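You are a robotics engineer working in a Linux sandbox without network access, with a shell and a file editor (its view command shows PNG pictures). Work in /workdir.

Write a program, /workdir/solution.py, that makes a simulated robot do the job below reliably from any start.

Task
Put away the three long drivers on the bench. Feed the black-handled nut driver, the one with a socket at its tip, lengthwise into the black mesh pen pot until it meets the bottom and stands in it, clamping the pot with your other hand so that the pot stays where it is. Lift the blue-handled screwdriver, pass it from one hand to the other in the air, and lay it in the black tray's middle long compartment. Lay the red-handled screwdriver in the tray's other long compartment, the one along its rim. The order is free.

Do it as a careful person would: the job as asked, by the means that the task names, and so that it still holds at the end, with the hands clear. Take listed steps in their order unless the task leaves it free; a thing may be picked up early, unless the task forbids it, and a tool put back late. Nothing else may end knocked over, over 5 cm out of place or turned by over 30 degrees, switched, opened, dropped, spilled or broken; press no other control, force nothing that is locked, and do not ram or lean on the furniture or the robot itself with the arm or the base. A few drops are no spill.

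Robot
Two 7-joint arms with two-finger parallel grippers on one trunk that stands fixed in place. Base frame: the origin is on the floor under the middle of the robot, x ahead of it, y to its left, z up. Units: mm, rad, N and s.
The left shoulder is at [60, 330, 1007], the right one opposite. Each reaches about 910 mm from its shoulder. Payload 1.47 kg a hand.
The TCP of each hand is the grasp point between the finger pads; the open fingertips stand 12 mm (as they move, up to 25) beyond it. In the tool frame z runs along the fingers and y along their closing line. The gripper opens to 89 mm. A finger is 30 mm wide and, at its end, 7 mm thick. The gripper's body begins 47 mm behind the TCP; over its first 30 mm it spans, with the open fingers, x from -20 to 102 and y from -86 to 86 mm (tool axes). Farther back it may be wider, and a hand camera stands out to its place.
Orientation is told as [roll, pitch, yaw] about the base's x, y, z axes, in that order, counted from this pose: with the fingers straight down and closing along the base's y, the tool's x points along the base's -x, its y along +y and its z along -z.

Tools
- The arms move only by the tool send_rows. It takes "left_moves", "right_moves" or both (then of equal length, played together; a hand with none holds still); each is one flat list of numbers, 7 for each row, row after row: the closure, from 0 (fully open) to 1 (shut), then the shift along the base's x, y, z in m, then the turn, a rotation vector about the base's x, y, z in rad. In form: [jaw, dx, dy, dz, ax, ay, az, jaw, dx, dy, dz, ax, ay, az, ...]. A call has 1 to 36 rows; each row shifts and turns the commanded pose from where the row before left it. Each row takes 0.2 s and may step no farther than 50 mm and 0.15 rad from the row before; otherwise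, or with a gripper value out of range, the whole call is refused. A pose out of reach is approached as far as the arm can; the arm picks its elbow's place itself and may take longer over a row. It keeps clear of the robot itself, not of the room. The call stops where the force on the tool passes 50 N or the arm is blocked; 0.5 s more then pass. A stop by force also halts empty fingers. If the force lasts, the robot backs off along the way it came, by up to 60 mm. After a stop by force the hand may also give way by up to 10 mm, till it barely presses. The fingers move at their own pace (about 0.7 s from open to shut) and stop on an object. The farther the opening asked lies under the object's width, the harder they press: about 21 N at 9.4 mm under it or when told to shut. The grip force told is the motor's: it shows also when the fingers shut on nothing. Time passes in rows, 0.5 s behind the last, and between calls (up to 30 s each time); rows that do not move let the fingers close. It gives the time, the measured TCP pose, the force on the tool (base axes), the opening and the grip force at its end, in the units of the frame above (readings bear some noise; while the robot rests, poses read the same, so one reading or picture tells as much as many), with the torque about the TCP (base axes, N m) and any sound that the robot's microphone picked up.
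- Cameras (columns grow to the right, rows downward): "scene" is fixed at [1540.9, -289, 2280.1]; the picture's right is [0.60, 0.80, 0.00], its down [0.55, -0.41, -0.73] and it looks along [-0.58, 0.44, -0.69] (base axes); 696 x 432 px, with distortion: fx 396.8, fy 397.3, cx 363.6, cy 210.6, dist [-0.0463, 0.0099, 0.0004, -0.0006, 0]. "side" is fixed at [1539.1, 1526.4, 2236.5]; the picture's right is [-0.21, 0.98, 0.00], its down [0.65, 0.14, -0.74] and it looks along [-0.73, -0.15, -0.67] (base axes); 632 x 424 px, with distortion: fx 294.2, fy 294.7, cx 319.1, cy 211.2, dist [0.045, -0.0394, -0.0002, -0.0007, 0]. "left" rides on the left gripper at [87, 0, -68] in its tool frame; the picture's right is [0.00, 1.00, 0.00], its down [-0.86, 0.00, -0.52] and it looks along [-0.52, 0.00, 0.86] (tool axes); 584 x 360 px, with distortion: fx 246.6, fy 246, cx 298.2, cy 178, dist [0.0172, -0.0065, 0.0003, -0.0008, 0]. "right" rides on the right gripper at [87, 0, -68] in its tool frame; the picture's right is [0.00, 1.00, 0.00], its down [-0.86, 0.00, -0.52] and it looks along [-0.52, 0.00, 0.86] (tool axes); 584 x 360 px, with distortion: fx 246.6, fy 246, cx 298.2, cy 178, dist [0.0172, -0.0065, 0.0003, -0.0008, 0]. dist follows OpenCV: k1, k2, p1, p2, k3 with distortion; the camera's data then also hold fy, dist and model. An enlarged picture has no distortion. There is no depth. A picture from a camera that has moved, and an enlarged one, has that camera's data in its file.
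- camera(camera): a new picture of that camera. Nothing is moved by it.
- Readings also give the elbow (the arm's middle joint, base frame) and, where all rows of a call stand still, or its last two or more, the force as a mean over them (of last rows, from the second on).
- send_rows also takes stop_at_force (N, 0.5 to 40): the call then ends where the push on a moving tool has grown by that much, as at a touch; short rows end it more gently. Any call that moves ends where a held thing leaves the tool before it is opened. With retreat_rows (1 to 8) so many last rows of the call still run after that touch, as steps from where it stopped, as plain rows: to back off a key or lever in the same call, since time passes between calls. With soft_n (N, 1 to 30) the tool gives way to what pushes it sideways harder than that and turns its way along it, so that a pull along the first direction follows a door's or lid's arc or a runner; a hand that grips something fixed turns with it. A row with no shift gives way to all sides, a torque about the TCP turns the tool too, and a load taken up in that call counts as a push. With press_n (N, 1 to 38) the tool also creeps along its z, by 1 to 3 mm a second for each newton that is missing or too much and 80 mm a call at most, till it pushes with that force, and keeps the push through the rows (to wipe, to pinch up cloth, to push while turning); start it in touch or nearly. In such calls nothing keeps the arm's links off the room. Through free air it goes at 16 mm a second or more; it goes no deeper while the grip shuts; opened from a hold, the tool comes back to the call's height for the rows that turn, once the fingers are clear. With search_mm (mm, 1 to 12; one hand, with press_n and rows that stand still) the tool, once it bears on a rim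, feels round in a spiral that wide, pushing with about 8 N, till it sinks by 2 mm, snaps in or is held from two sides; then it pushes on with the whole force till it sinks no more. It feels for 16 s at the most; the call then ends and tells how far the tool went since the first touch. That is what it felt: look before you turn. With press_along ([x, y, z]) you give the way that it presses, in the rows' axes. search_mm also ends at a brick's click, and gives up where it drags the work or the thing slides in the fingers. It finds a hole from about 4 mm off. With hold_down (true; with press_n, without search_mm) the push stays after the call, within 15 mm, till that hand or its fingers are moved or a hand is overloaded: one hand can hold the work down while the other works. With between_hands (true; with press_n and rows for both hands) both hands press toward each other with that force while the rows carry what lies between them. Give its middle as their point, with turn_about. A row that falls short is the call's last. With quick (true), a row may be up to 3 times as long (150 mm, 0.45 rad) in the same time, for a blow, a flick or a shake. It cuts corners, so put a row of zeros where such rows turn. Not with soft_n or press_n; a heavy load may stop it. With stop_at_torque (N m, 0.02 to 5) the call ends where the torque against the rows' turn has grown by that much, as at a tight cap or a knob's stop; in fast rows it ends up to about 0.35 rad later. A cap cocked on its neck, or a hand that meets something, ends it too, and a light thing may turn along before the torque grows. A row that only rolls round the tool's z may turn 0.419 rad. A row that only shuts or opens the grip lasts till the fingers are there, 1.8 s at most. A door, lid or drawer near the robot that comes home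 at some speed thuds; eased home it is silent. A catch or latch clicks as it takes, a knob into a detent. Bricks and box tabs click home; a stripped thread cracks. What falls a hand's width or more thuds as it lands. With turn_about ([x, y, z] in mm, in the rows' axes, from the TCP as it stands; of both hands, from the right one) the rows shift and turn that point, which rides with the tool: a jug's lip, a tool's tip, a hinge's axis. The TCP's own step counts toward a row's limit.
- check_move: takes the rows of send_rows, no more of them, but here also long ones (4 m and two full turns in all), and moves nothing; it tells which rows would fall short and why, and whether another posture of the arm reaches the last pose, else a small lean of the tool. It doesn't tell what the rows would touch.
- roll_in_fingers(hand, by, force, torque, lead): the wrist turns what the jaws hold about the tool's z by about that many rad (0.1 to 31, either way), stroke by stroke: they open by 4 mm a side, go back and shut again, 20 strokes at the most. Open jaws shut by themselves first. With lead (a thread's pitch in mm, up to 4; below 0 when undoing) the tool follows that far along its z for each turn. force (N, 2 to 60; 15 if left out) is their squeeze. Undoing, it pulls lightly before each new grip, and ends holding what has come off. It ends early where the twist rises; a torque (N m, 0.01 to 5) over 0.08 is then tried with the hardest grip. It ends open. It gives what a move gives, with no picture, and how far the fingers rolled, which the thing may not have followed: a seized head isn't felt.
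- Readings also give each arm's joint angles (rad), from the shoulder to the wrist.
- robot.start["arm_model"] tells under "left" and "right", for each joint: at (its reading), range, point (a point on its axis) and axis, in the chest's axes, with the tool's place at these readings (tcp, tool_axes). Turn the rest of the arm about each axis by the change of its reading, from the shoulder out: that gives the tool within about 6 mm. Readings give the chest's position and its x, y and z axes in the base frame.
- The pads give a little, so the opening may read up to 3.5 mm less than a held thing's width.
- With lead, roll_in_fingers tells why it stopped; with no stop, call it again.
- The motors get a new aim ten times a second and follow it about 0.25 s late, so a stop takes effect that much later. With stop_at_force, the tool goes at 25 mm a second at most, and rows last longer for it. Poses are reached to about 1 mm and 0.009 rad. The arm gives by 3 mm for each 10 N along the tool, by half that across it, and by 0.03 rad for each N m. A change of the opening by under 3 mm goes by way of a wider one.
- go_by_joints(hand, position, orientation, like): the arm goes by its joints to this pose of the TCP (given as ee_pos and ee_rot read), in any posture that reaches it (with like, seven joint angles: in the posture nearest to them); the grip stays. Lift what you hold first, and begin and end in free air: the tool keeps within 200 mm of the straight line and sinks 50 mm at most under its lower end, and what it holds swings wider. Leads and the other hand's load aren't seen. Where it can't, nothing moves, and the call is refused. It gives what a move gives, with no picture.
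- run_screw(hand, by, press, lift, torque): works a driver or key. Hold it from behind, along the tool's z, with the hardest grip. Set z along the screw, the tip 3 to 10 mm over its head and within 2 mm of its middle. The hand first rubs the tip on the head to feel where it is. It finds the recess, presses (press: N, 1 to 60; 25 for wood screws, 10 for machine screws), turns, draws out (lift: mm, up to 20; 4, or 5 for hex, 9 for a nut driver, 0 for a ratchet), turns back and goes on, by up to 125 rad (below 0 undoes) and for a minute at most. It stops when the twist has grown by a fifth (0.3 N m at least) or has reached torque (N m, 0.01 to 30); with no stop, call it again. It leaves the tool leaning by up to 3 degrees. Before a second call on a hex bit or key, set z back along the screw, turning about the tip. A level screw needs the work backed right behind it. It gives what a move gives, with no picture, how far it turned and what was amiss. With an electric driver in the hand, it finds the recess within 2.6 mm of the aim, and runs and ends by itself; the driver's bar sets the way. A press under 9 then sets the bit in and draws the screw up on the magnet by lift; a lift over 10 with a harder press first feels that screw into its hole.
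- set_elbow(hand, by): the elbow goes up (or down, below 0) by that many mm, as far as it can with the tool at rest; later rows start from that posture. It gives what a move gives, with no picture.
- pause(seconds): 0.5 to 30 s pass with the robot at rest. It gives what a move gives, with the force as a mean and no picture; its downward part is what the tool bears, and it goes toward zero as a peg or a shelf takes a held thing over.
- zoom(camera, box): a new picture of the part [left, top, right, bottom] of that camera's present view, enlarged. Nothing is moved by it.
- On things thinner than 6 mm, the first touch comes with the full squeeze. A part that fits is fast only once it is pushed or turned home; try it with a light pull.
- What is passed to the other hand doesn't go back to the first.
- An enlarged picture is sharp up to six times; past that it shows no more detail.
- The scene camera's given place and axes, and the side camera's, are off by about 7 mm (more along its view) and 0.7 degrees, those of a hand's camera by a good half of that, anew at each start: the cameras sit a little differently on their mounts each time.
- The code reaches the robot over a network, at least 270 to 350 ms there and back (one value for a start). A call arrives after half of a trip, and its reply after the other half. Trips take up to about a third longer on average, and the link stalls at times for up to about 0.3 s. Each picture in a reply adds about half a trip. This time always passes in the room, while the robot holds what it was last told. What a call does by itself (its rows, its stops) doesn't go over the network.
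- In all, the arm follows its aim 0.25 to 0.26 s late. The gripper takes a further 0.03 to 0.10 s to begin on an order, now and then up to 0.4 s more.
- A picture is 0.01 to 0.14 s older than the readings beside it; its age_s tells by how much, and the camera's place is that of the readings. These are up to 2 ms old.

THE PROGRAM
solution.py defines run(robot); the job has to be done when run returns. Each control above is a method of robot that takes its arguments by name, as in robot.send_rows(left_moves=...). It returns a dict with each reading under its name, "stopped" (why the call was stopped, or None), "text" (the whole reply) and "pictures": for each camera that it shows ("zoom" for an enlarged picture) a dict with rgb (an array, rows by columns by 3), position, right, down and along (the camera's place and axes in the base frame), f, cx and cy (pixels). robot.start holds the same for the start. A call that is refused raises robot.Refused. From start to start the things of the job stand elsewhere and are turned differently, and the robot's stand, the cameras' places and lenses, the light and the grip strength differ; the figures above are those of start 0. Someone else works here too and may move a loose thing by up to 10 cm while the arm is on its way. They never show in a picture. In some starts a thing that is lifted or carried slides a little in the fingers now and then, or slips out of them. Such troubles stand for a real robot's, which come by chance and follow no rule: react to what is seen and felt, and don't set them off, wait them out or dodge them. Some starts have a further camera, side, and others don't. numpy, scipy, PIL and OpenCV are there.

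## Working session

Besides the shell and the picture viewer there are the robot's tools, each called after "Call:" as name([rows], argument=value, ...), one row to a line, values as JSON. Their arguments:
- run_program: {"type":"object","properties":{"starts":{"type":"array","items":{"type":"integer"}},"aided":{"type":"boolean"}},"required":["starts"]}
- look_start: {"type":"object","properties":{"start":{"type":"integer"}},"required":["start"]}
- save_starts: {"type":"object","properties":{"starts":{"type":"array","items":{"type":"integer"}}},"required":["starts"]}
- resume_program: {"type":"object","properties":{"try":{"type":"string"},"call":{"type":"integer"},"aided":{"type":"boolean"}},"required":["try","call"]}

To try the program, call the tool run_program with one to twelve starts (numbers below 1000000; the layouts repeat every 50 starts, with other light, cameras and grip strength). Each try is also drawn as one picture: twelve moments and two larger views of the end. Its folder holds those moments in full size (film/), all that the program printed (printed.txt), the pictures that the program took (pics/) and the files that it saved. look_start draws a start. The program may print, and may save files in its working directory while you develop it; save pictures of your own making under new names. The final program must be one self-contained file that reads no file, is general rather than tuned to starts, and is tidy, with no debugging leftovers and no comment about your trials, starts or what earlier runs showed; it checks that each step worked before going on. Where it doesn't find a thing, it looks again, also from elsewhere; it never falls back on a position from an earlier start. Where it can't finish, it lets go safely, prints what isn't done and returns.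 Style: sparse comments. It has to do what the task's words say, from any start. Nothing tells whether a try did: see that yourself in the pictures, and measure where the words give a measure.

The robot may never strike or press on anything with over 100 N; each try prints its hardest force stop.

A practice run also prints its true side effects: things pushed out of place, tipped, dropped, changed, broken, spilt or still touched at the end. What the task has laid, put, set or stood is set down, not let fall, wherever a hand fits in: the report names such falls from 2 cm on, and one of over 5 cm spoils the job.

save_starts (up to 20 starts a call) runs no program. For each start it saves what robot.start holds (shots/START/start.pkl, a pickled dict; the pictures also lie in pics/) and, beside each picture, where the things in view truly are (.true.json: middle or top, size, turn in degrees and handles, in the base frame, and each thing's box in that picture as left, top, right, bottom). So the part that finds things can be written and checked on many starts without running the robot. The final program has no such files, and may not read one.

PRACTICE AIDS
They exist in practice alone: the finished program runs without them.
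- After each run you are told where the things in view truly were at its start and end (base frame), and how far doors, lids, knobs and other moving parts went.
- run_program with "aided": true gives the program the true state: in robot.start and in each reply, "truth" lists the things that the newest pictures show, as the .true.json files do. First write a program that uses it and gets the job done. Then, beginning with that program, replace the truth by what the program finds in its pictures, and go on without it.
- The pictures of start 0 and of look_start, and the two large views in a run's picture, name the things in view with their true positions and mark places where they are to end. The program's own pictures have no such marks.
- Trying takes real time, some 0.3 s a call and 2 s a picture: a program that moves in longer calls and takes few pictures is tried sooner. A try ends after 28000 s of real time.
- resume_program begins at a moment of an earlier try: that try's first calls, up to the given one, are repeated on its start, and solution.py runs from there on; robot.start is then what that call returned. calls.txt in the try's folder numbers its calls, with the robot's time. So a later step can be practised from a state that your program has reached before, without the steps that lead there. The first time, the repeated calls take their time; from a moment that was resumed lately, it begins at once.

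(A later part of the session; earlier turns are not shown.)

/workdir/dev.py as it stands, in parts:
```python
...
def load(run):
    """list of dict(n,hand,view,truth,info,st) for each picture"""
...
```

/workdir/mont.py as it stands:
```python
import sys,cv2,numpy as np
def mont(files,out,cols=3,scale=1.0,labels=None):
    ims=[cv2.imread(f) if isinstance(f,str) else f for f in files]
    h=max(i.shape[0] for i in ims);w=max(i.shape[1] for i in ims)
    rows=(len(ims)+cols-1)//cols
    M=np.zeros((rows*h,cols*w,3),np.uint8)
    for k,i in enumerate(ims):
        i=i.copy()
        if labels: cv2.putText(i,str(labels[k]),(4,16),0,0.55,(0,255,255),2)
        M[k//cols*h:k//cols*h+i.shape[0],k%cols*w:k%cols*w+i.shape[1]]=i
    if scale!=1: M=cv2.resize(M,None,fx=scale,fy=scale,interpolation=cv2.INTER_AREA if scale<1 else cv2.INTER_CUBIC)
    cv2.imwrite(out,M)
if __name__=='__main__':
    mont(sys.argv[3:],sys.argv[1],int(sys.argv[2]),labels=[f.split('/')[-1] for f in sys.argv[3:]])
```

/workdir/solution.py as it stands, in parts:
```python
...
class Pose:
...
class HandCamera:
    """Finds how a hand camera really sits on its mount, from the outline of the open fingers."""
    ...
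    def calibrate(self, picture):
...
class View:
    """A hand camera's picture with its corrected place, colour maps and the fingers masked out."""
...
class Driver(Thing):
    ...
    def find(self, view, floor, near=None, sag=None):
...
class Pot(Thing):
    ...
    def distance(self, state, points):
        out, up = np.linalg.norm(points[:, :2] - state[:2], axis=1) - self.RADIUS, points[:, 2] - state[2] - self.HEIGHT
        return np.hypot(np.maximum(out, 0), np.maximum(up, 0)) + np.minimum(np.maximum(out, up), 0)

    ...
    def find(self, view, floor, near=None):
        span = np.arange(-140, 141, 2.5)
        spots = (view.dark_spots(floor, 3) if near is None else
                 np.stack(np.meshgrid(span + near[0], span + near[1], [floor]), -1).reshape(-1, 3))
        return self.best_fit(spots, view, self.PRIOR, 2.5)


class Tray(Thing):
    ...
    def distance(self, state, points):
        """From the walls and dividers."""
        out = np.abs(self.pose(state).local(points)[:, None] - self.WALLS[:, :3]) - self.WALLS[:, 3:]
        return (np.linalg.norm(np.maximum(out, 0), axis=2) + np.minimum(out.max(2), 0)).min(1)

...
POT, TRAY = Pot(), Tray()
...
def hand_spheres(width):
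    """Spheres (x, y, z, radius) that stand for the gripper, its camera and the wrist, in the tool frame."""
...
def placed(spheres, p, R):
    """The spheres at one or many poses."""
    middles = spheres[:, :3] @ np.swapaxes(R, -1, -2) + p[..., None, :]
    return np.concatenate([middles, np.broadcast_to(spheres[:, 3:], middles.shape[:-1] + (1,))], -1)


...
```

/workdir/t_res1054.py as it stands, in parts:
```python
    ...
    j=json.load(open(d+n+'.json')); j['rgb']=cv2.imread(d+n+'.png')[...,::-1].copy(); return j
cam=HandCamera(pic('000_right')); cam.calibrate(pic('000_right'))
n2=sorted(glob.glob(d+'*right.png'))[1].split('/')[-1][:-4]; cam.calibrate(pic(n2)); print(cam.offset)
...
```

```bash
cd /workdir && cat src/b_vision.py
```

```text
# ---------------------------------------------------------------- pictures

SHADE, RED, BLUE = range(3)


def sample(image, uv):
    """Bilinear look-up at an array of pixel positions."""
    flat = np.clip(uv.reshape(-1, 2), -9, 9999).astype(np.float32)
    padded = np.zeros((len(flat) // 2048 + 1, 2048, 2), np.float32)
    padded.reshape(-1, 2)[:len(flat)] = flat
    out = cv2.remap(image, padded, None, cv2.INTER_LINEAR, borderMode=cv2.BORDER_REPLICATE)
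    return out.reshape(-1, *image.shape[2:])[:len(flat)].reshape(uv.shape[:-1] + image.shape[2:])


def find_edges(image, channel, uv, normal, reach):
    """Offset and strength of the best fall in brightness of a channel along each normal."""
    steps = np.arange(-reach - 1.5, reach + 1.51, 0.5)
    rows = np.arange(len(uv))
    beside = normal[:, ::-1] * [0.8, -0.8]
    line = uv[:, None] + normal[:, None] * steps[:, None]
    profile = sum(sample(image, line + k * beside[:, None]) for k in (-1, 0, 1))[rows, :, channel] / 3
    fall = profile[:, :-4] - profile[:, 4:]
    steps = steps[2:-2]
    score = fall * (0.3 + ramp(profile[:, :-4], 0.3, 0.6)) * (1 - 0.5 * (steps / (reach + 1)) ** 2)
    best = score[:, 1:-1].argmax(1) + 1
    a, b, c = (fall[rows, best + k] for k in (-1, 0, 1))
    return steps[best] + 0.5 * np.clip(0.5 * (a - c) / np.minimum(a - 2 * b + c, -1e-6), -1, 1), b


def robust_step(jacobian, error, weight, scale, prior, prior_error):
    """One Gauss-Newton step with Cauchy weights."""
    step = np.zeros(jacobian.shape[1])
    for _ in range(4):
        w = weight / (1 + ((error + jacobian @ step) / scale) ** 2)
        H = jacobian.T @ (jacobian * w[:, None]) + prior.T @ prior
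        step = -np.linalg.solve(H, jacobian.T @ (w * error) + prior.T @ prior_error)
    return step


class HandCamera:
    """Finds how a hand camera really sits on its mount, from the outline of the open fingers."""
    ALONG = unit(np.array([-0.5173, 0.0, 0.8558]))
    MOUNT = Pose([86.6, 0.0, -67.5], np.c_[Y, np.cross(ALONG, Y), ALONG])
    # Finger edges in the tool frame (y from the pad's face): ends, outward direction, points.
    EDGES = (((15.37, 2.5, 10.43), (15.37, 5.5, 10.43), Z, 3),
             ((12.0, 0.29, 11.49), (-12.0, 0.29, 11.49), -Y, 12),
             ((-14.41, -0.06, 9.0), (-14.41, -0.06, -14.0), -Y, 14),
             ((15.89, 6.87, 10.5), (15.89, 6.87, 1.0), Y, 8),
             ((8.08, 13.67, -6.0), (8.08, 13.76, -22.0), Y, 14))

    def __init__(self, picture):
        self.K = np.array([[picture["f"], 0, picture["cx"]],
                           [0, picture.get("fy", picture["f"]), picture["cy"]], [0, 0, 1]])
        self.maps = cv2.initUndistortRectifyMap(self.K, np.array(picture.get("dist", np.zeros(5)), float), None,
                                                self.K, picture["rgb"].shape[1::-1], cv2.CV_32FC1)
        self.offset, self.brightest = np.zeros(6), None
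        rows = [np.r_[(p + Y * FULL_OPEN / 2) * flip, unit(np.subtract(b, a)) * flip, out * flip]
                for flip in ([1, 1, 1], [1, -1, 1]) for a, b, out, n in self.EDGES for p in np.linspace(a, b, n)]
        self.points, self.tangents, self.outwards = np.split(np.array(rows), 3, axis=1)

    def straighten(self, picture):
        return cv2.remap(picture["rgb"], *self.maps, cv2.INTER_CUBIC,
                         borderMode=cv2.BORDER_REPLICATE).astype(np.float32)

    @staticmethod
    def corrected(pose, offset):
        return Pose(pose.apply(offset[:3]), pose.R @ Rotation.from_rotvec(offset[3:] / 1000).as_matrix())

    def project(self, offset, points):
        h = self.corrected(self.MOUNT, offset).local(points) @ self.K.T
        return h[:, :2] / h[:, 2:]

    def outline(self, offset):
        uv = self.project(offset, self.points)
        normal = unit(self.project(offset, self.points + self.tangents) - uv)[:, ::-1] * [1, -1]
        out = self.project(offset, self.points + self.outwards) - uv
        return uv, normal * np.sign(np.sum(out * normal, 1))[:, None]

    def calibrate(self, picture):
        grey = self.straighten(picture).mean(2)
        first = self.brightest is None
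        self.brightest = grey if first else np.maximum(self.brightest, grey)
        shade = 1 - self.brightest / np.percentile(self.brightest, 85)
        normal = self.outline(np.zeros(6))[1]
        grid = np.array(list(product(np.arange(-9, 9.1, 1.5), np.arange(-9, 9.1, 1.5), np.arange(-15, 15.1, 2.5))))
        h = (self.MOUNT.local(self.points) - grid[:, None]) @ self.K.T
        uv, soft = h[..., :2] / h[..., 2:], cv2.GaussianBlur(shade, (0, 0), 1.5)
        inside = sample(soft, uv - 3 * normal)
        score = np.clip(inside - sample(soft, uv + 3 * normal), -0.3, 0.3) + np.minimum(inside - 0.65, 0)
        offset = np.r_[grid[score.sum(1).argmax()], 0, 0, 0]
        prior = np.diag([1 / 4, 1 / 4, 1 / 7, 1 / 6, 1 / 6, 1 / 6])
        for reach in (5, 3, 2, 2):
            uv, normal = self.outline(offset)
            found, strength = find_edges(np.dstack([shade] * 3), SHADE, uv, normal, reach)
            jacobian = np.array([np.sum((self.project(offset + d, self.points) - uv) * normal, 1)
                                 for d in np.eye(6) * 0.1]).T / 0.1
            weight = ramp(strength, 0.08, 0.28) * (uv[:, 1] < len(shade) - 5) / 0.3 ** 2
            offset = offset + robust_step(jacobian, -found, weight, 0.25 * reach, prior, prior @ offset)
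        self.offset = offset


def finger_boxes(width):
    """Corners of boxes that cover the fingers and their links, in the tool frame."""
    tip, half = fingertip(width), width / 2
    spans = (((-16, 16), (half, half + 7.5), (tip - 42, tip)),
             ((-10, 10), (half, half + 14), (tip - 42, tip - 10)),
             ((-15, 15), (half + 2, half + 20), (tip - 58, tip - 38)),
             ((-9, 9), (half + 10, half + 50), (tip - 70, tip - 46)))
    return [np.array(list(product(*span))) * [1, side, 1] for span in spans for side in (1, -1)]


class View:
    """A hand camera's picture with its corrected place, colour maps and the fingers masked out."""

    def __init__(self, picture, camera, grippers):
        axes = Rotation.from_matrix(np.c_[picture["right"], picture["down"], picture["along"]]).as_matrix()
        self.pose = camera.corrected(Pose(picture["position"], axes), camera.offset)
        self.eye, self.K = self.pose.p, camera.K
        self.rgb = cv2.GaussianBlur(camera.straighten(picture), (0, 0), 0.5)
        grey = self.rgb.mean(2)
        white = np.median(self.rgb[grey >= np.percentile(grey, 75)], axis=0) + 0.5
        r, g, b = np.moveaxis(self.rgb / white, 2, 0)
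        self.edges = np.dstack([1 - np.minimum(np.minimum(r, g), b), 1.3 * (r - np.maximum(g, b)), 1.6 * (b - r)])
        self.light = np.maximum(np.maximum(r, g), b)
        self.grey = ramp((self.light - np.minimum(np.minimum(r, g), b)) / (self.light + 0.08), 0.42, 0.24)
        self.colours = np.dstack([ramp(self.light, 0.62, 0.45) * self.grey,
                                  ramp((r - np.maximum(g, b)) / (r + 0.08), 0.2, 0.4),
                                  ramp((b - np.maximum(r, 0.85 * g)) / (b + 0.08), 0.13, 0.3)])
        hidden = np.ones(grey.shape, np.uint8)
        hidden[3:-3, 3:-3] = 0
        for pose, width in grippers:
            for box in finger_boxes(width):
                corners = pose.apply(box)
                if self.pose.local(corners)[:, 2].min() > 10:
                    cv2.fillConvexPoly(hidden, cv2.convexHull(self.project(corners).round().astype(np.int32)), 1)
        self.clear = 1 - cv2.dilate(hidden, np.ones((5, 5), np.uint8)).astype(np.float32)

    def project(self, points):
        h = (points - self.eye) @ (self.pose.R @ self.K.T)
        return np.where(h[..., 2:] > 5, h[..., :2] / np.maximum(h[..., 2:], 5), -99.0)

    def sees(self, uv):
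        return sample(self.clear, uv) > 0.9

    def colours_at(self, points):
        uv = self.project(points)
        return sample(self.colours, uv), self.sees(uv)

    def dark_spots(self, height, step, reach=750):
        """Grid points at this height that look dark."""
        span = np.arange(-reach, reach, step)
        grid = np.stack(np.meshgrid(span + self.eye[0], span + self.eye[1], [height]), -1).reshape(-1, 3)
        grid = grid[(grid[:, 0] > 250) & (np.linalg.norm(grid - self.eye, axis=1) < 2.3 * (self.eye[2] - height))]
        colours, seen = self.colours_at(grid)
        return grid[seen & (colours[:, SHADE] > 0.3)]


# ---------------------------------------------------------------- things

class Thing:
    """A shape that is fitted to pictures. Its methods take a batch of states, one per row."""

    def support(self, states, view, margin):
        """How well a picture bears the states out, from 0 to 1."""
        points, _, outward, channel, valid = self.outline(states, view.eye)
        inner, outer = view.project(points - margin * outward), view.project(points + margin * outward)
        seen = valid & view.sees(inner) & view.sees(outer)
        fall = (sample(view.edges, inner) - sample(view.edges, outer))[:, np.arange(len(channel)), channel]
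        return mean_where(ramp(fall, 0.03, 0.25), seen) * ramp(mean_where(seen, valid), 0.1, self.SEEN)

    def measure(self, state, view, reach):
        points, tangent, outward, channel, valid = (a[0] if a.ndim > 1 else a
                                                    for a in self.outline(state[None], view.eye))
        uv = view.project(points)
        normal = unit(view.project(points + tangent) - uv)[:, ::-1] * [1, -1]
        normal *= np.sign(np.sum((view.project(points + outward) - uv) * normal, 1))[:, None]
        found, strength = find_edges(view.edges, channel, uv, normal, reach)
        seen = valid & view.sees(uv) & view.sees(uv + normal * found[:, None])
        return uv, normal, found, ramp(strength, 0.03, 0.15) * seen, seen

    def refine(self, state, views, prior, around=None, start=5.0):
        """Moves a state onto the edges seen; prior @ (state - around) is kept small."""
        around = state if around is None else around
        for mm in (start, start * 0.7, start * 0.5, 2.0, 1.5, 1.5):
            parts = []
            for view in views:
                reach = max(2.0, round(mm * view.K[0, 0] / np.linalg.norm(state[:3] - view.eye)))
                uv, normal, found, weight, _ = self.measure(state, view, reach)
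                moved = view.project(self.outline(state + np.diag(self.NUDGE), view.eye)[0])
                jacobian = (np.sum((moved - uv) * normal, 2) / np.array(self.NUDGE)[:, None]).T
                weight = weight * (np.abs(moved - uv).max((0, 2)) < 3)
                parts.append((jacobian, -found, weight, np.full(len(uv), 0.35 * reach)))
            jacobian, error, weight, scale = (np.concatenate(p) for p in zip(*parts))
            free = self.freedoms(state)
            step = robust_step(jacobian @ free, error, weight, scale, prior @ free, prior @ (state - around))
            state = self.tidy(state + free @ step)
        return state

    def quality(self, state, view):
        """The share of the visible outline that lies on an edge, if the colours agree too."""
        limit = 0.9 + 0.7 * view.K[0, 0] / np.linalg.norm(state[:3] - view.eye)
        uv, normal, found, weight, seen = self.measure(state, view, round(2 * limit))
        _, _, _, channel, valid = self.outline(state[None], view.eye)
        if channel.any():
            seen &= (channel != SHADE) | (sample(view.colours, uv + 3 * limit * normal)[:, SHADE] < 0.6)
        share = mean_where(ramp(weight, 0.1, 0.6) * (np.abs(found) < limit), seen)
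        return float(share * ramp(mean_where(seen, valid[0]), 0.1, self.SEEN) * self.likeness(state[None], view)[0])

    def best_fit(self, guesses, view, prior, margin, keep=5, around=None):
        """Refines the most promising of many guesses; returns the best state and its quality."""
        score = np.zeros(len(guesses))
        for first in range(0, len(guesses), 5000):
            likeness = self.likeness(guesses[first:first + 5000], view)
            likely = np.flatnonzero(likeness > 0.3)
            if len(likely):
                score[first + likely] = likeness[likely] * self.support(guesses[first + likely], view, margin)
        fits = []
        while len(fits) < keep and score.max(initial=0) > 0.1:
            guess = guesses[score.argmax()]
            score[np.linalg.norm((guesses - guess) / self.NUDGE, axis=1) < self.APART] = 0
            state = self.refine(guess, [view], prior, around, margin + 2)
            fits.append((state, self.belief(state, view)))
        return max(fits, key=lambda fit: fit[1], default=(None, 0.0))

    def belief(self, state, view):
        return self.quality(state, view)

    def in_view(self, state, view):
        points, _, _, _, valid = self.outline(state[None], view.eye)
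        share = mean_where(view.sees(view.project(points)), valid)[0]
        return share > 0.7 and np.linalg.norm(state[:3] - view.eye) < 600

    def apart(self, state, other):
        """The difference between two states, as a length."""
        return np.linalg.norm((state - other) / self.NUDGE) * self.NUDGE[0]

    def freedoms(self, state):
        return np.eye(len(state))

    def tidy(self, state):
        return state


class Driver(Thing):
    """State: the middle of the handle and the direction to the tip. s runs from the handle's end."""
    MIDDLE = 52.0
    PROFILE = np.array([(0, 2.0), (1, 6.5), (3, 12.2), (6, 15.1), (10, 16.0), (15, 16.2), (30, 16.3), (50, 16.1),
                        (58, 15.7), (66, 14.8), (74, 13.2), (80, 11.7), (86, 11.7), (92, 12.3), (96, 12.8),
                        (99, 12.2), (101.5, 10.7), (104, 4.0)])
    STATIONS = np.r_[1.5, 3, 5, 7, 10, 13, np.arange(20, 76, 5), 84, 88, 92, 95, 98, 100, 101.3, 102.2, 103]
    NUDGE, APART, SEEN = (0.1, 0.1, 0.1, 0.002, 0.002, 0.002), 150, 0.45
    PRIOR, LOOSE = np.diag([0.02, 0.02, 2.0, 1, 1, 150]), np.diag([0.02, 0.02, 0.08, 1, 1, 5])
    STANDING, KEPT = np.diag([0.05, 0.05, 0.5, 8, 8, 8]), np.diag([0.1, 0.1, 1.5, 150, 150, 150])

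    def __init__(self, name, colour, length, handle, bands, rest):
        """bands: where the black grip begins and ends; rest: the height of the middle and the sag when it lies."""
        self.name, self.colour, self.length, self.handle, self.bands = name, colour, length, handle, bands
        self.height, self.sag = rest[0], np.radians(rest[1])

    def radius(self, s):
        return np.interp(s * (self.PROFILE[-1, 0] / self.handle), *self.PROFILE.T)

    def girth(self, s):
        """The greatest width under fingers that grip at s."""
        return 2 * self.radius(s + np.linspace(-15, 15, 7)).max()

    def lying(self, foot, way, sag=0.0):
        """The state when it rests on a level surface, or sags by so many degrees more."""
        sag = self.sag + np.radians(sag)
        return np.concatenate([foot + self.height * Z, way * np.cos(sag) - Z * np.sin(sag)], -1)

    @staticmethod
    def upright(state):
        return state[5] < -0.7

    def point(self, state, s):
        return state[:3] + np.multiply.outer(np.subtract(s, self.MIDDLE), state[3:])

    def spheres(self, state):
        s = np.r_[np.linspace(15, 93, 8), np.linspace(110, self.length - 5, 12)]
        return np.c_[self.point(state, s), np.where(s < self.handle, self.radius(s), 6.0)]

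    def freedoms(self, state):
        return null_space([np.r_[0, 0, 0, state[3:]]])

    def tidy(self, state):
        return np.r_[state[:3], unit(state[3:])]

    def frame(self, states, eye):
        middle, axis = states[:, None, :3], unit(states[:, None, 3:])
        front = across(eye - middle, axis)
        return middle - self.MIDDLE * axis, axis, front, np.cross(axis, front)

    def outline(self, states, eye):
        end, axis, front, side = self.frame(states, eye)
        s, sign = np.tile(self.STATIONS, 2)[:, None], np.repeat([1, -1], len(self.STATIONS))[:, None]
        r, slope = self.radius(s), self.radius(s + 0.5) - self.radius(s - 0.5)
        along, off = (np.sum((eye - end) * v, -1, keepdims=True) for v in (axis, front))
        cos = (r - slope * (s - along)) / np.maximum(off, 1)
        valid = np.abs(cos[..., 0]) < 0.9
        cos = np.clip(cos, -0.9, 0.9)
        radial = cos * front + sign * np.sqrt(1 - cos ** 2) * side
        points, outward = end + s * axis + r * radial, unit(radial - slope * axis)
        tangent = np.cross(outward, unit(eye - points))
        painted = (s[:, 0] < self.bands[0]) | (s[:, 0] > self.bands[1])
        parts = [(points, tangent, outward, np.where(painted, self.colour, SHADE), valid)]
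        if self.colour != SHADE:
            angle = np.radians(np.arange(-50, 51, 20))[:, None]
            radial = np.cos(angle) * front + np.sin(angle) * side
            for s, way in zip(self.bands, (1, -1)):
                points = end + s * axis + self.radius(s) * radial
                parts.append((points, np.cross(axis, radial), way * axis + 0 * radial, np.full(6, self.colour),
                              np.sum(unit(eye - points) * radial, -1) > 0.15))
        return [np.concatenate(p, axis=min(p[0].ndim - 1, 1)) for p in zip(*parts)]

    def likeness(self, states, view):
        end, axis, front, side = self.frame(states, view.eye)

        def patch(stations, lean, channel):
            s, lean = (a.reshape(-1, 1) for a in np.meshgrid(stations, lean))
            radial = lean * side + np.sqrt(1 - lean ** 2) * front
            points = end + s * axis + self.radius(s) * radial
            normal = unit(radial - (self.radius(s + 0.5) - self.radius(s - 0.5)) * axis)
            colours, seen = view.colours_at(points)
            facing = np.sum(normal * unit(view.eye - points), -1) > 0.25
            return mean_where(colours[..., channel], seen & facing, np.nan)

        grip = ramp(np.nan_to_num(patch([24, 38, 52, 68], [-0.65, 0.65], SHADE)), 0.3, 0.8)
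        if self.colour == SHADE:
            ends = [patch(s, [-0.5, 0.5], SHADE) for s in ([9, 14], [86, 96])]
        else:
            ends = [patch(s, [-0.65, 0.65], self.colour) for s in ([5, 10], [86, 96])]
        unseen = np.isnan(ends)
        ends = np.where(unseen, 0.9, ramp(np.nan_to_num(ends), 0.15, 0.6))
        return grip * ends.min(0) * ~unseen.all(0)

    def belief(self, state, view):
        """The handle's quality, lowered if no shaft sticks out of it or if it lies among clutter."""
        end, axis, _, side = (v[0] for v in self.frame(state[None], view.eye))
        s = np.linspace(self.handle + 8, self.length - 30, 16)[:, None]
        uv = view.project(end + s * axis + np.linspace(-9, 9, 25)[:, None, None] * side)
        seen = view.sees(uv).all(0)
        shaft = 0.6
        if seen.sum() >= 3:
            profile = np.median(np.log(sample(view.light, uv[:, seen]) + 0.05), axis=1)
            shaft = ramp(np.ptp(profile - np.linspace(profile[0], profile[-1], len(profile))), 0.04, 0.16)
        s = np.linspace(-12, self.length, 30)[:, None]
        uv = view.project(end + s * axis + np.array([-1, 1])[:, None, None] * (self.radius(s) + 11) * side)
        light, seen = np.log(sample(view.light, uv) + 0.05).ravel(), view.sees(uv).ravel()
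        even = np.abs(light - np.median(light[seen] if seen.any() else light)) < 0.3
        dark = sample(view.colours, uv)[..., SHADE].ravel() * (self.colour != SHADE)
        plain = ramp(mean_where(np.maximum(even * sample(view.grey, uv).ravel(), dark), seen), 0.5, 0.85)
        return self.quality(state, view) * (0.5 + 0.5 * shaft) * (0.65 + 0.35 * plain)

    def settle(self, state, views, floor):
        """Refines a state such that the driver lies on the floor or, if it is upright, stands on its tip."""
        if self.upright(state):
            reach = self.length - self.MIDDLE
            around = np.r_[state[:2], floor + Pot.FLOOR - reach * state[5], state[3:]]
            return self.refine(state, views, np.r_[self.LOOSE, [[0, 0, 1, 0, 0, reach]]], around)
        eye = views[-1].eye
        middle = eye + (state[:3] - eye) * (floor + self.height - eye[2]) / min(state[2] - eye[2], -1)
        return self.refine(self.lying(np.r_[middle[:2], floor], across(state[3:], Z)), views, self.PRIOR)

    def find(self, view, floor, near=None, sag=None):
        spots = view.dark_spots(floor + self.height, 4)
        if near is not None:
            spots = spots[np.linalg.norm(spots[:, :2] - near[:2], axis=1) < 140]
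        ways = heading(np.radians(np.arange(0, 360, 6.0)))
        ahead, behind = (view.colours_at(spots[:, None] + d * ways) for d in (39, -43))
        good = ((ahead[0][..., self.colour] > 0.3) & ahead[1]) | ((behind[0][..., self.colour] > 0.3) & behind[1])
        if self.colour == SHADE:
            flanks = [view.colours_at(spots[:, None] + d * np.cross(Z, ways))[0][..., SHADE] for d in (30, -30)]
            good &= np.minimum(*flanks) < 0.5
        spot, way = np.nonzero(good)
        guesses = self.lying(spots[spot] - self.height * Z, ways[way], sag or 0.0)
        return self.best_fit(guesses, view, self.PRIOR if sag is None else self.LOOSE, 3.5, keep=8)

    def find_upright(self, view, floor):
        spots = view.dark_spots(floor + self.length - self.MIDDLE, 3)
        return self.best_fit(np.c_[spots, np.tile(-Z, (len(spots), 1))], view, self.STANDING, 3.5)

    def find_at_pot(self, view, pot):
        """Standing in the pot, or beside it and leaning on its rim."""
        span, reach = np.arange(-140, 141, 3.5), self.length - self.MIDDLE
        ups = np.array([(x, y, np.sqrt(reach ** 2 - x * x - y * y))
                        for x, y in product(span, span) if np.hypot(x, y) < 140])
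        guesses = []
        for out, count in (0, 1), (14, 6), (28, 6), (60, 15), (85, 18), (110, 24):
            for tip in out * heading(np.arange(count) * 2 * np.pi / count):
                at_rim = np.linalg.norm((tip + ups * Pot.HEIGHT / ups[:, 2:])[:, :2], axis=1)
                fits = at_rim < Pot.INNER if out < Pot.INNER else np.abs(at_rim - Pot.RADIUS - 4) < 5
                guesses.append(np.c_[pot + Pot.FLOOR * Z + tip + ups, -ups / reach][fits])
        return self.best_fit(np.concatenate(guesses), view, self.STANDING, 3.5)


class Pot(Thing):
    """State: the middle of its foot."""
    name = "pen pot"
    RADIUS, INNER, HEIGHT, FLOOR = 40.3, 37.0, 98.0, 2.0
    NUDGE, APART, SEEN = (0.1, 0.1, 0.1), 150, 0.6
    PRIOR, LOOSE = np.diag([0.02, 0.02, 1.0]), np.diag([0.02, 0.02, 0.05])
    KEPT, height = PRIOR, 0.0

    def distance(self, state, points):
        out, up = np.linalg.norm(points[:, :2] - state[:2], axis=1) - self.RADIUS, points[:, 2] - state[2] - self.HEIGHT
        return np.hypot(np.maximum(out, 0), np.maximum(up, 0)) + np.minimum(np.maximum(out, up), 0)

    def outline(self, states, eye):
        foot = states[:, None]
        front = across(eye - foot + 1e-3, Z)
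        off = np.sum((eye - foot) * front, -1, keepdims=True)
        edge = np.arccos(self.RADIUS / np.maximum(off, self.RADIUS))
        rim, base, wall = np.linspace(0, 1, 30)[:, None], np.linspace(-1, 1, 14)[:, None], np.ones((8, 1))
        angle = np.concatenate([edge + rim * 2 * (np.pi - edge), base * edge, wall * edge, -wall * edge], 1)
        height = np.r_[[self.HEIGHT - 1.5] * 30, [1.0] * 14, np.tile(np.linspace(12, 86, 8), 2)][:, None]
        radius = np.r_[[self.RADIUS] * 44, [self.RADIUS - 1] * 16][:, None]
        radial = np.cos(angle) * front + np.sin(angle) * np.cross(Z, front)
        tangent = np.cross(Z, radial)
        tangent[:, 44:] = Z
        valid = (np.arange(60) < 30) | (off[..., 0] > 1.3 * self.RADIUS)
        return foot + radius * radial + height * Z, tangent, radial, np.full(60, SHADE), valid

    def likeness(self, states, view):
        ring = heading(np.radians(np.arange(0, 360, 20.0)))
        score = 1.0
        for points, low, high in ((22 * ring + self.FLOOR * Z, 0.25, 0.45), (38 * ring + 95 * Z, 0.3, 0.5)):
            uv = view.project(states[:, None] + points)
            score = score * ramp(mean_where(sample(view.edges, uv)[..., SHADE], view.sees(uv)), low, high)
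            score = score * ramp(sample(view.colours, uv)[..., 1:].max(-1).mean(-1), 0.5, 0.2)
        return score

    def find(self, view, floor, near=None):
        span = np.arange(-140, 141, 2.5)
        spots = (view.dark_spots(floor, 3) if near is None else
                 np.stack(np.meshgrid(span + near[0], span + near[1], [floor]), -1).reshape(-1, 3))
        return self.best_fit(spots, view, self.PRIOR, 2.5)


class Tray(Thing):
    """State: the middle of its foot and its turn. The long compartments lie on its +y side."""
    name = "tray"
    HALF, RIM, FLOOR = np.array([150.0, 120.0]), 33.0, 4.0
    MIDDLE_LANE, RIM_LANE = 4.0, 78.0
    # Boxes as middle and half size: outer walls, long dividers, short dividers.
    WALLS = np.array([(145, 0, 17.5, 5, 120, 17.5), (-145, 0, 17.5, 5, 120, 17.5),
                      (0, 116, 17.5, 150, 4, 17.5), (0, -116, 17.5, 150, 4, 17.5), (0, 43, 15, 140, 1.5, 15),
                      (0, -35, 15, 140, 1.5, 15), (47, -75, 15, 1.5, 40, 15), (-47, -75, 15, 1.5, 40, 15)])
    NUDGE, APART, SEEN = (0.1, 0.1, 0.1, 0.001), 250, 0.45
    PRIOR, LOOSE = np.diag([0.02, 0.02, 1.5, 1]), np.diag([0.02, 0.02, 0.05, 1])
    KEPT, height = PRIOR, 0.0

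    def pose(self, state):
        return Pose(state[:3], turn(Z, np.degrees(state[3])))

    def distance(self, state, points):
        """From the walls and dividers."""
        out = np.abs(self.pose(state).local(points)[:, None] - self.WALLS[:, :3]) - self.WALLS[:, 3:]
        return (np.linalg.norm(np.maximum(out, 0), axis=2) + np.minimum(out.max(2), 0)).min(1)

    def place(self, states, points):
        along = heading(states[:, 3])[:, None]
        return points[:, :1] * along + points[:, 1:2] * np.cross(Z, along) + points[:, 2:] * Z

    def outline(self, states, eye):
        rows = [(sign * normal, t * tangent, tangent) for normal, tangent, half in ((X, Y, 102), (Y, X, 132))
                for sign in (1, -1) for t in np.linspace(-half, half, half // 5)]
        normal, shift, tangent = (np.array(a) for a in zip(*rows))
        points = states[:, None, :3] + self.place(states, normal * np.r_[self.HALF, 0] + shift + self.RIM * Z)
        outward = self.place(states, normal)
        sight = eye - points
        valid = np.sum(sight * outward, -1) < 0.3 * sight[..., 2]
        return points, self.place(states, tangent), outward, np.full(len(rows), SHADE), valid

    def likeness(self, states, view):
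        grid = np.array(list(product(np.linspace(-130, 130, 5), np.linspace(-100, 100, 5), [self.RIM])))
        uv = view.project(states[:, None, :3] + self.place(states, grid))
        seen = view.sees(uv)
        dark = ramp(sample(view.edges, uv)[..., SHADE], 0.3, 0.5)
        return ramp(mean_where(dark, seen), 0.6, 0.85) * (seen.sum(1) >= 6)

    def profiles(self, state, view):
        """For each divider in view, the tray's axis that crosses it and the brightness along that, mm by mm."""
        for x, y, _, half_x, half_y, _ in self.WALLS[4:]:
            axis = int(half_x > half_y)
            line = [x, y, 30] + np.linspace(-0.8, 0.8, 20)[:, None] * max(half_x, half_y) * (Y, X)[axis]
            uv = view.project(self.pose(state).apply(line + np.arange(-15, 16)[:, None, None] * (X, Y)[axis]))
            seen = view.sees(uv).all(0)
            if seen.sum() > 4:
                yield axis, np.median(np.log(sample(view.light, uv[:, seen]) + 0.05), axis=1)

    def dividers(self, state, view):
        """How plainly the dividers show where this state has them."""
        contrasts = np.array([np.ptp(profile[9:-9]) for _, profile in self.profiles(state, view)])
        return ramp(contrasts, 0.08, 0.3).sum() / max(len(contrasts), 3)

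    def align(self, state, view):
        """Shifts a state onto the dividers' light top edges, which show even from close by, if they do."""
        ridges = np.zeros((2, 23))
        for axis, profile in self.profiles(state, view):
            ridges[axis] += np.maximum(profile[4:-4] - np.maximum(profile[:-8], profile[8:]), 0)
        if ridges.max(1).min() < 0.11:
            return None
        shift = ridges.argmax(1) - 11
        return np.r_[self.pose(state).apply(np.r_[shift - np.clip(shift, -2, 2), 0]), state[3]]

    def turns(self, state):
        return state, state + [0, 0, 0, np.pi]

    def belief(self, state, view):
        return self.quality(state, view) * ramp(max(self.dividers(s, view) for s in self.turns(state)), 0.1, 0.6)

    def find(self, view, floor, near=None):
        spots = view.dark_spots(floor + self.RIM, 10) - self.RIM * Z
        turns = np.radians(np.arange(-90, 90, 5.0))
        if near is not None:
            span = np.arange(-120, 121, 10.0)
            spots = np.stack(np.meshgrid(span + near[0], span + near[1], [floor]), -1).reshape(-1, 3)
            turns = near[3] + np.radians(np.arange(-30, 31, 5.0))
        guesses = np.c_[np.repeat(spots, len(turns), 0), np.tile(turns, len(spots))]
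        state, quality = self.best_fit(guesses, view, self.PRIOR, 9, keep=6)
        if state is not None and near is None:
            state = max(self.turns(state), key=lambda s: self.dividers(s, view))
        return state, quality


NUT = Driver("nut driver", SHADE, 229.0, 104.0, (15.6, 80.0), (15.2, 2.3))
FLAT = Driver("blue screwdriver", BLUE, 213.0, 104.0, (15.6, 80.2), (15.1, 2.7))
CROSS = Driver("red screwdriver", RED, 203.0, 102.0, (16.5, 77.6), (14.2, 3.3))
DRIVERS = (FLAT, CROSS, NUT)
POT, TRAY = Pot(), Tray()
```

```bash
cd /workdir && cat > t_1095.py <<'E'
import json,cv2,numpy as np,glob
from solution import *
np.set_printoptions(precision=1,suppress=True,linewidth=180)
r='runs/038_start1095/pics/'
def pic(n):
    d=json.load(open(r+n+'.json')); d['rgb']=cv2.imread(r+n+'.png')[...,::-1].copy(); return d
cam={'left':HandCamera(pic('000_left')),'right':HandCamera(pic('000_right'))}
for n in '000_left 002_left'.split(): cam['left'].calibrate(pic(n))
for n in '000_right 005_right'.split(): cam['right'].calibrate(pic(n))
def tool_of(p):
    R=np.c_[p['right'],p['down'],p['along']]; R=Rotation.from_matrix(R).as_matrix()
    Rt=R@HandCamera.MOUNT.R.T
    return Pose(np.array(p['position'])-Rt@HandCamera.MOUNT.p,Rt)
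for f in sorted(glob.glob(r+'*_right.png'))[:24]:
    n=f.split('/')[-1][:-4]; p=pic(n); t=tool_of(p)
    v=View(p,cam['right'],[(t,30 if n[:3] in '056 058 062 074 076 080 111 114' else 60)])
    s,b=POT.find(v,750,np.array([560,-190,750.]))
    out=f'{n} tcp {t.p} pot {s} {b:.2f}'
    if s is not None and b>0.4:
        sp=placed(hand_spheres(32),t.p,t.R); g=POT.distance(s,sp[:,:3])-sp[:,3]
        out+=f' gap {g.min():.1f} {hand_spheres(32)[g.argmin()]}'
    print(out)
E
python t_1095.py
```

```text
000_right tcp [ 431.3 -428.  1086. ] pot [ 561.  -187.9  750.5] 0.95 gap 297.9 [-12.   19.4  21.3   3.4]
005_right tcp [ 426.6 -229.2 1090.7] pot [ 563.4 -186.9  750.7] 0.75 gap 235.9 [ 12.  -19.4  21.3   3.4]
011_right tcp [ 467.2 -120.5  906.9] pot [ 562.4 -186.   751. ] 0.75 gap 61.7 [-12.   19.4  21.3   3.4]
013_right tcp [ 467.3 -116.9  826.9] pot [ 441.8 -128.9  750.3] 0.12
023_right tcp [ 402.6 -112.  1089.3] pot [ 563.5 -186.7  751.1] 0.92 gap 247.0 [12.  19.4 21.3  3.4]
027_right tcp [ 475.2 -116.6  906.9] pot [ 562.6 -185.9  750.7] 0.78 gap 59.3 [-12.   19.4  21.3   3.4]
029_right tcp [ 473.8 -112.5  827.1] pot [445.1 -85.  750.7] 0.13
040_right tcp [ 402.5  -89.2 1089.1] pot [ 565.1 -189.1  749.8] 0.81 gap 253.8 [12.  19.4 21.3  3.4]
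044_right tcp [ 604.2 -101.7  907.4] pot [ 566.5 -190.3  750.2] 0.68 gap 48.4 [-12.   19.4  21.3   3.4]
047_right tcp [ 591.9 -109.1  828.3] pot [ 581.5 -160.2  749.8] 0.19
053_right tcp [ 585.6 -112.9  908.1] pot [ 566.2 -190.2  749.6] 0.48 gap 40.6 [-12.   19.4  21.3   3.4]
056_right tcp [ 577.7 -290.2  912.5] pot [ 566.8 -191.7  752.3] 0.90 gap 53.4 [  4.  -19.4  21.3   3.4]
058_right tcp [ 576.5 -291.3  832.3] pot [ 565.6 -191.2  750. ] 0.45 gap 17.7 [  0.  -38.2 -34.1  12. ]
062_right tcp [ 571.  -288.4  808.3] pot [ 607.7 -286.   750.9] 0.28
074_right tcp [ 571.1 -290.7  910.7] pot [ 566.5 -190.5  752.5] 0.92 gap 52.4 [ 12.  -19.4  21.3   3.4]
076_right tcp [ 578.2 -291.2  830.3] pot [ 565.6 -190.1  750.2] 0.46 gap 17.4 [  0.  -51.3 -46.9  14. ]
080_right tcp [ 575.9 -291.1  807.3] pot [ 605.2 -279.3  750.2] 0.25
099_right tcp [ 468.4 -120.8  910. ] pot [ 564.9 -187.3  751.2] 0.77 gap 64.7 [-12.   19.4  21.3   3.4]
102_right tcp [ 470.9 -124.1  826. ] pot [ 445.6 -136.5  750. ] 0.14
109_right tcp [458.5 -84.9 908.8] pot [ 565.6 -188.5  749.6] 0.46 gap 91.6 [12.  19.4 21.3  3.4]
111_right tcp [ 509.2 -290.3  911.5] pot [ 565.9 -189.6  752.5] 0.84 gap 62.4 [ 12.  -19.4  21.3   3.4]
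114_right tcp [ 508.7 -293.4  830.8] pot [ 565.6 -189.5  750.5] 0.52 gap 35.2 [  0.  -51.3 -46.9  14. ]
123_right tcp [ 434.  -369.8 1116.9] pot [ 566.  -188.   750.8] 0.97 gap 293.6 [ 12.  -19.4  21.3   3.4]
144_right tcp [512.   46.  919.3] pot None 0.00
```

```bash
cd /workdir && for r in 027 028 033 034 038; do cat runs/${r}_*/printed.txt; done | sort | uniq -c | sort -rn; cat t_path.py | head -40; ls runs | cut -d_ -f1 | uniq -c | tr '\n' ' '; ls runs/*/log.pkl | wc -l
```

```text
     17 Setback: the nut driver has slipped out of the left hand.
     14 Setback: the red screwdriver has slipped out of the right hand.
     11 Setback: the blue screwdriver has slipped out of the right hand.
      8 Setback: the blue screwdriver has slipped out of the left hand.
      4 Setback: the nut driver was not found.
      3 Setback: the red screwdriver did not come to rest on the tray's floor.
      3 Setback: the nut driver is not where it was.
      1 Setback: the red screwdriver is not where it was.
      1 Setback: the nut driver did not meet the bottom of the pen pot.
      1 Setback: the fingers met something over the red screwdriver.
      1 Not done: the nut driver has not been set down in its place.
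from dev import *
for run in sys.argv[1:]:
    L=pickle.load(open(glob.glob(f'/workdir/runs/{run}*/log.pkl')[0],'rb')); st=L[0][2]
    arms={h:Arm(st,h) for h in HANDS}
    for n,(name,k,r,info) in enumerate(L):
        if name=='go_by_joints' and k['hand'] in info['loads'] and 'tray' in info['places']:
            h=k['hand']; a=np.array(st[h+'_joint angles']); b=np.array(k['like'])
            p=arms[h].forward(a+np.linspace(0,1,30)[:,None]*(b-a))[0]-[info['places']['tray'][0],0,750]
            print(run,n,h,info['loads'][h][0][:4],info['where'][-1:],'from',p[0].round(),'to',p[-1].round(),'x',p[:,0].min().round(),p[:,0].max().round(),'z',p[:,2].min().round(),p[:,2].max().round(),'dt',round(r['time']-st['time'],1),'SLIP' if r['stopped'] else '')
        if name not in('camera',): st=r
      1 004       1 005       4 006       1 007       2 008       1 009       1 010       1 011       1 012       1 013       6 014       8 015       1 016       1 017      12 018      12 019      12 020      12 021      10 022       1 023      12 024      12 025      12 026      12 027      12 028       1 029       1 030       1 031       1 032      12 033      12 034       1 035       1 036       4 037      12 038 129
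```

```bash
cd /workdir && cat t_feed.py; echo ------; cat t_replan.py; echo -----; cat t_land.py; echo ----; cat t_slip.py; cat sub.py; cat build.sh
```

```text
from dev import *
import os
class Stop(Exception): pass
res={}
for run in ['021_start58','021_start48','021_start79','020_start45','020_start40','020_start43','020_start39','021_start51']:
    L=pickle.load(open(f'/workdir/runs/{run}/log.pkl','rb')); n=[i for i,e in enumerate(L) if e[3] and e[3]['where'][-1:]==['feed']][0]
    j=job_at(run,n-1)
    for station,flip in ((33,1),(55,1),(55,-1),(33,-1),(89,-1),(89,1),(124,-1)):
        for lean in (-24,-12,0,12,24):
            j.loads={'left':(NUT,in_fingers(station,12,flip,lean*flip))}
            def stop(*a): raise Stop
            j.travel=stop
            try: j.feed('left')
            except Stop: ok=1
            except Failed: ok=0
            res.setdefault((station,flip),{}).setdefault(lean,[]).append(ok)
for k,v in res.items(): print(k,{l:sum(x) for l,x in v.items()})
------
from dev import *
import os,collections
out=[]; bench=collections.Counter()
for run in sorted(sum([glob.glob(f'runs/{r}_*') for r in sys.argv[1:]],[])):
    if not os.path.exists(run+'/log.pkl'): continue
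    name=os.path.basename(run); L=pickle.load(open(run+'/log.pkl','rb'))
    for n,(nm,k,r,info) in enumerate(L):
        if nm=='send_rows' and info['where'][-1:]==['pick'] and info['loads'] and not L[n-1][3]['loads']:
            (h,(d,x)),=info['loads'].items(); t=tool(L[n-1][2],h); tr=info['places'].get('tray')
            if tr is None or not (np.abs(t.p[:2]-tr[:2])<[150,120]).all(): continue
            j=job_at(name+'/../'+name,n-2); j.loads={}; j.roll_free=lambda d:None
            try:
                hand,way,q=j.plan_pick(TH[d],{h:0},{j.NECK:0,j.BARREL:1,j.MIDWAY:2,j.SHAFT:5})
                out.append(f'{way[0]:.0f}/{j.grasp(TH[d],way)[1]:.1f}')
            except Failed as e: out.append('x')
print(*out)
-----
from dev import *
import os
for f in sorted(sum([glob.glob(f'/workdir/runs/{r}*/log.pkl') for r in sys.argv[1:]],[])):
    L=pickle.load(open(f,'rb')); st=L[0][2]; T0=truth_of(L[0][2].get('truth',[])+sum([e[2].get('truth',[]) for e in L[:6]],[])); tx=T0[TRAY][0] if TRAY in T0 else np.nan
    for n,(name,k,r,info) in enumerate(L):
        if name in('camera','start','pad'): continue
        for h,(d,x) in info['loads'].items():
            if r[h+'_width']<1.2 and st[h+'_width']>=1.2:
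                a=carried(tool(st,h),x); b=carried(tool(r,h),x); land=None
                for e in L[n+1:n+40]:
                    if e[0]=='camera' and TH[d] in (T:=truth_of(e[2].get('truth',[]))): land=T[TH[d]]; break
                o=np.array([tx,0,750])
                print(os.path.basename(os.path.dirname(f)),n,d[:4],info['where'][-1][:6],name[:4],'from',(a[:3]-o).round().astype(int),'stop',(b[:3]-o).round().astype(int),b[3:].round(1),'land',None if land is None else ((land[:3]-o).round().astype(int),land[3:5].round(1)))
        st=r
----
import pickle,glob,sys,numpy as np
for f in sorted(sum([glob.glob(f'runs/{a}*/log.pkl') for a in sys.argv[1:]],[])):
    L=pickle.load(open(f,'rb')); st=L[0][2]; out=[]; g=0; cur=''
    for n,(name,k,r,info) in enumerate(L):
        if name in('camera','start','pad'): continue
        for h,(d,x) in info['loads'].items():
            dp=np.subtract(r[h+'_ee_pos'],st[h+'_ee_pos']); g=max(g,r[h+'_grip_force'])
            if st[h+'_width']<3: continue
            if np.linalg.norm(dp)>8:
                tag=('J' if name=='go_by_joints' else 'U' if dp[2]>60 else 'd' if dp[2]<-20 else 'h')
                cur+=tag
            if r[h+'_width']<3: cur+=f'*[{d[:3]} {n} z{r[h+"_ee_pos"][2]:.0f}]'
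        if not info['loads'] and cur: out.append(cur); cur=''
        st=r
    print(f.split('/')[1],g,' '.join(out))
def sub(f,a,b,n=1):
    s=open(f).read(); assert s.count(a)>=1,(f,a); open(f,'w').write(s.replace(a,b) if n==0 else s.replace(a,b,n))
def between(f,a,b,new):
    s=open(f).read(); i=s.index(a); j=s.index(b,i+1); open(f,'w').write(s[:i]+new+s[j:])
H,V,A,S,J,D=['/workdir/src/'+x for x in('a_head.py','b_vision.py','c_arms.py','d_space.py','e_job.py','z_dev.py')]
#!/bin/bash
cd /workdir
if [ "$1" = final ]; then cat src/[a-y]_*.py > solution.py; else cat src/*.py > solution.py; fi
python -m py_compile solution.py && wc -l solution.py
```

```bash
cd /workdir && ls runs/*/log.pkl | cut -d/ -f2 | cut -d_ -f1 | uniq -c | tr '\n' ' '; echo; python t_land.py 018 019 020 021 022 024 025 026 2>&1 | grep "nut" | cut -c1-190; cat dev.py
```

```text
      1 004       1 005       4 006       1 007       2 008       1 009       1 010       1 011       1 012       1 013       6 014       8 015       1 016       1 017      12 018      12 019      12 020      12 021      10 022       1 023      12 024      12 025      12 026       4 037 
018_start16 147 nut  feed go_b from [-17 149 238] stop [ 17 125 308] [-0.  0. -1.] land (array([-56,  36,  15]), array([0., 1.]))
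018_start20 96 nut  feed send from [ 27  34 307] stop [ 26 -97 310] [ 0.  0. -1.] land (array([ 10, -99, 115]), array([0.2, 1. ]))
019_start28 78 nut  pick send from [ 81 159  14] stop [ 80 158  64] [ 0.  1. -0.] land (array([ 84, 156,  15]), array([0., 1.]))
021_start58 114 nut  feed send from [ 36 212 308] stop [ 61  78 308] [ 0.  0. -1.] land (array([ 55,  67, 115]), array([0., 1.]))
021_start58 152 nut  feed send from [ 36 212 308] stop [ 36 212 307] [ 0. -0. -1.] land (array([-115,  313,    9]), array([ 0.7, -0.8]))
022_start101 140 nut  pick send from [ 80 158  63] stop [ 80 158  62] [ 0.  1. -0.] land (array([ 76, 152,  15]), array([0., 1.]))
022_start101 165 nut  feed send from [ 20  57 307] stop [ -3 -75 308] [ 0.  0. -1.] land (array([-12, -78, 115]), array([0.4, 0.9]))
022_start107 114 nut  feed send from [  6 -64 310] stop [  6 -62 295] [-0. -0. -1.] land (array([   4, -127,  119]), array([0.1, 1. ]))
022_start113 158 nut  feed go_b from [ 93  56 146] stop [-11  10 255] [-0.1  0.7 -0.7] land (array([-125,  -85,   13]), array([0.3, 1. ]))
022_start125 134 nut  pick send from [ 60 330  66] stop [ 59 330  65] [ 0.2 -1.  -0. ] land (array([ 59, 336,  15]), array([ 0.2, -1. ]))
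022_start128 258 nut  pick send from [ 79 158  15] stop [ 78 159  65] [ 0.  1. -0.] land (array([ 87, 157,  15]), array([-0.,  1.]))
024_start201 94 nut  feed send from [ 18  55 305] stop [  0 -39 308] [-0. -0. -1.] land (array([ -6, -25, 115]), array([0.4, 0.9]))
024_start207 76 nut  pick send from [ 81 236  14] stop [ 81 235  64] [-0.2  1.  -0. ] land (array([ 36, 224,   9]), array([-0.1,  1. ]))
024_start210 97 nut  pick send from [ 66 351  64] stop [ 66 351 144] [ 0.2 -1.  -0. ] land (array([-41, 303,  12]), array([ 0.6, -0.8]))
025_start212 127 nut  feed send from [ 11  59 308] stop [ 12 -70 308] [-0.  0. -1.] land (array([  10, -104,   95]), array([0.2, 1. ]))
025_start212 259 nut  pick send from [ 14 -80 142] stop [ 13 -79 192] [ 0.1  0.6 -0.8] land (array([  12, -106,   95]), array([0.2, 1. ]))
025_start213 104 nut  feed go_b from [-11  11 255] stop [ 23  18 308] [ 0.  0. -1.] land (array([ -96, -105,   13]), array([0.1, 1. ]))
025_start216 77 nut  pick send from [ 79 208  65] stop [ 80 209 144] [ 0.  1. -0.] land (array([ 80, 206,  15]), array([0., 1.]))
026_start227 87 nut  feed go_b from [ -5  11 258] stop [ -5  10 257] [-0.1  0.7 -0.7] land (array([-61, -70,  13]), array([0.1, 1. ]))
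026_start228 97 nut  feed send from [-27  83 309] stop [-27  83 309] [-0.  0. -1.] land (array([-36,  22, 115]), array([0.3, 1. ]))
026_start228 126 nut  feed send from [-27  83 306] stop [-29 -32 308] [ 0.  0. -1.] land (array([-26, -32, 115]), array([0., 1.]))
026_start230 100 nut  pick send from [ 90 379  65] stop [ 90 378  65] [-0.1 -1.  -0. ] land (array([148, 375,   9]), array([-0.2, -1. ]))
import glob,json,pickle,time,sys
src=''.join(open(f).read() for f in sorted(glob.glob('/workdir/src/[a-y]_*.py')))
exec(compile(src,'sol','exec'),globals())
np.set_printoptions(precision=2,suppress=True,linewidth=170)
from mont import mont
def tool(st,h): return Pose(st[h+'_ee_pos'],Rotation.from_euler('xyz',st[h+'_ee_rot']).as_matrix()@FINGERS_DOWN)
def grippers(st): return [(tool(st,h),st[h+'_width']) for h in HANDS]
NAMES={'nut driver':NUT,'flat screwdriver':FLAT,'cross screwdriver':CROSS,'pen pot':POT,'tool tray':TRAY}
def truth_of(lst):
    T={}
    for t in lst:
        th=NAMES.get(t['name'])
        if th is None: continue
        if 'top' in t:
            if t['size'][1]>60 and TRAY not in T: T[TRAY]=np.array([t['top'][0],t['top'][1]-4,750,np.radians(t['yaw'])])
            continue
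        c=np.array(t['centre'],float); a=heading(np.radians(float(t['yaw'])))
        if th is POT: T[th]=c-49*Z
        elif th is TRAY: T[th]=np.r_[c[:2],750,np.radians(t['yaw'])]
        else: T[th]=np.r_[c+a*(52-t['size'][0]/2),a]
    return T
def truth(s):
    return truth_of([t for f in glob.glob(f'/workdir/shots/{s}/pics/*.true.json') for t in json.load(open(f))['things']])
def draw(view,fits,k=1):
    im=cv2.resize(np.clip(view.rgb,0,255).astype(np.uint8)[...,::-1],None,fx=k,fy=k,interpolation=cv2.INTER_CUBIC)
    cs,_=cv2.findContours((view.clear<.5).astype(np.uint8),cv2.RETR_LIST,cv2.CHAIN_APPROX_SIMPLE)
    cv2.drawContours(im,[(c*k).astype(np.int32) for c in cs],-1,(255,0,255),1)
    for th,st in fits:
        if st is None: continue
        uv,n,f,w,seen=th.measure(st,view,3)
        for p,ff,ww,s in zip(uv,f,w,seen):
            if s: cv2.circle(im,tuple(((p+.5)*k).astype(int)),1,(0,255,0) if ww>.3 and abs(ff)<1.5 else (0,0,255),-1)
        if isinstance(th,Driver):
            p=view.project(th.point(st,np.linspace(104,th.length,12)))
            for q in p: cv2.circle(im,tuple(((np.clip(q,-99,2000)+.5)*k).astype(int)),1,(0,200,255),-1)
    return im
def load(run):
    """list of dict(n,hand,view,truth,info,st) for each picture"""
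    L=pickle.load(open(glob.glob(f'/workdir/runs/{run}*/log.pkl')[0],'rb')); st=L[0][2]; out=[]
    cams={h:HandCamera(st['pictures'][h]) for h in HANDS}
    offs=[e[3]['offs'] for e in L if e[3]][-1]
    for h in HANDS: cams[h].offset=offs[h]
    for n,(name,k,r,info) in enumerate(L):
        if name in('camera','start'):
            for h in HANDS:
                if h in r['pictures']:
                    out.append(dict(n=n,hand=h,view=View(r['pictures'][h],cams[h],grippers(st)),raw=r.get('truth',[]),truth=truth_of(r.get('truth',[])),info=info or {},st=st,next=L[n+1][3] if n+1<len(L) else info))
        else: st=r
    return out
def rectify(view,state,span=(-15,240),half=30,k=4):
    """picture resampled on the plane through the axis facing the camera"""
    s=np.arange(span[0],span[1],1/k); t=np.arange(-half,half,1/k)
    a=state[3:]; side=np.cross(a,across(view.eye-state[:3],a))
    P=state[:3]+(s[None,:,None]-52)*a+t[:,None,None]*side
    return np.clip(sample(view.rgb,view.project(P)),0,255).astype(np.uint8)[...,::-1].copy()
TH={t.name:t for t in (*DRIVERS,POT,TRAY)}
def job_at(run,n):
    L=pickle.load(open(glob.glob(f'/workdir/runs/{run}*/log.pkl')[0],'rb'))
    class R: start=L[0][2]; Refused=KeyError
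    j=Job(R); j.rig.now=[e[2] for e in L[:n+1] if e[0]!='camera'][-1]; info=L[min(n+1,len(L)-1)][3]
    j.places={TH[k]:x for k,x in info['places'].items()}; j.loads={h:(TH[d],x) for h,(d,x) in info['loads'].items()}
    return j
```

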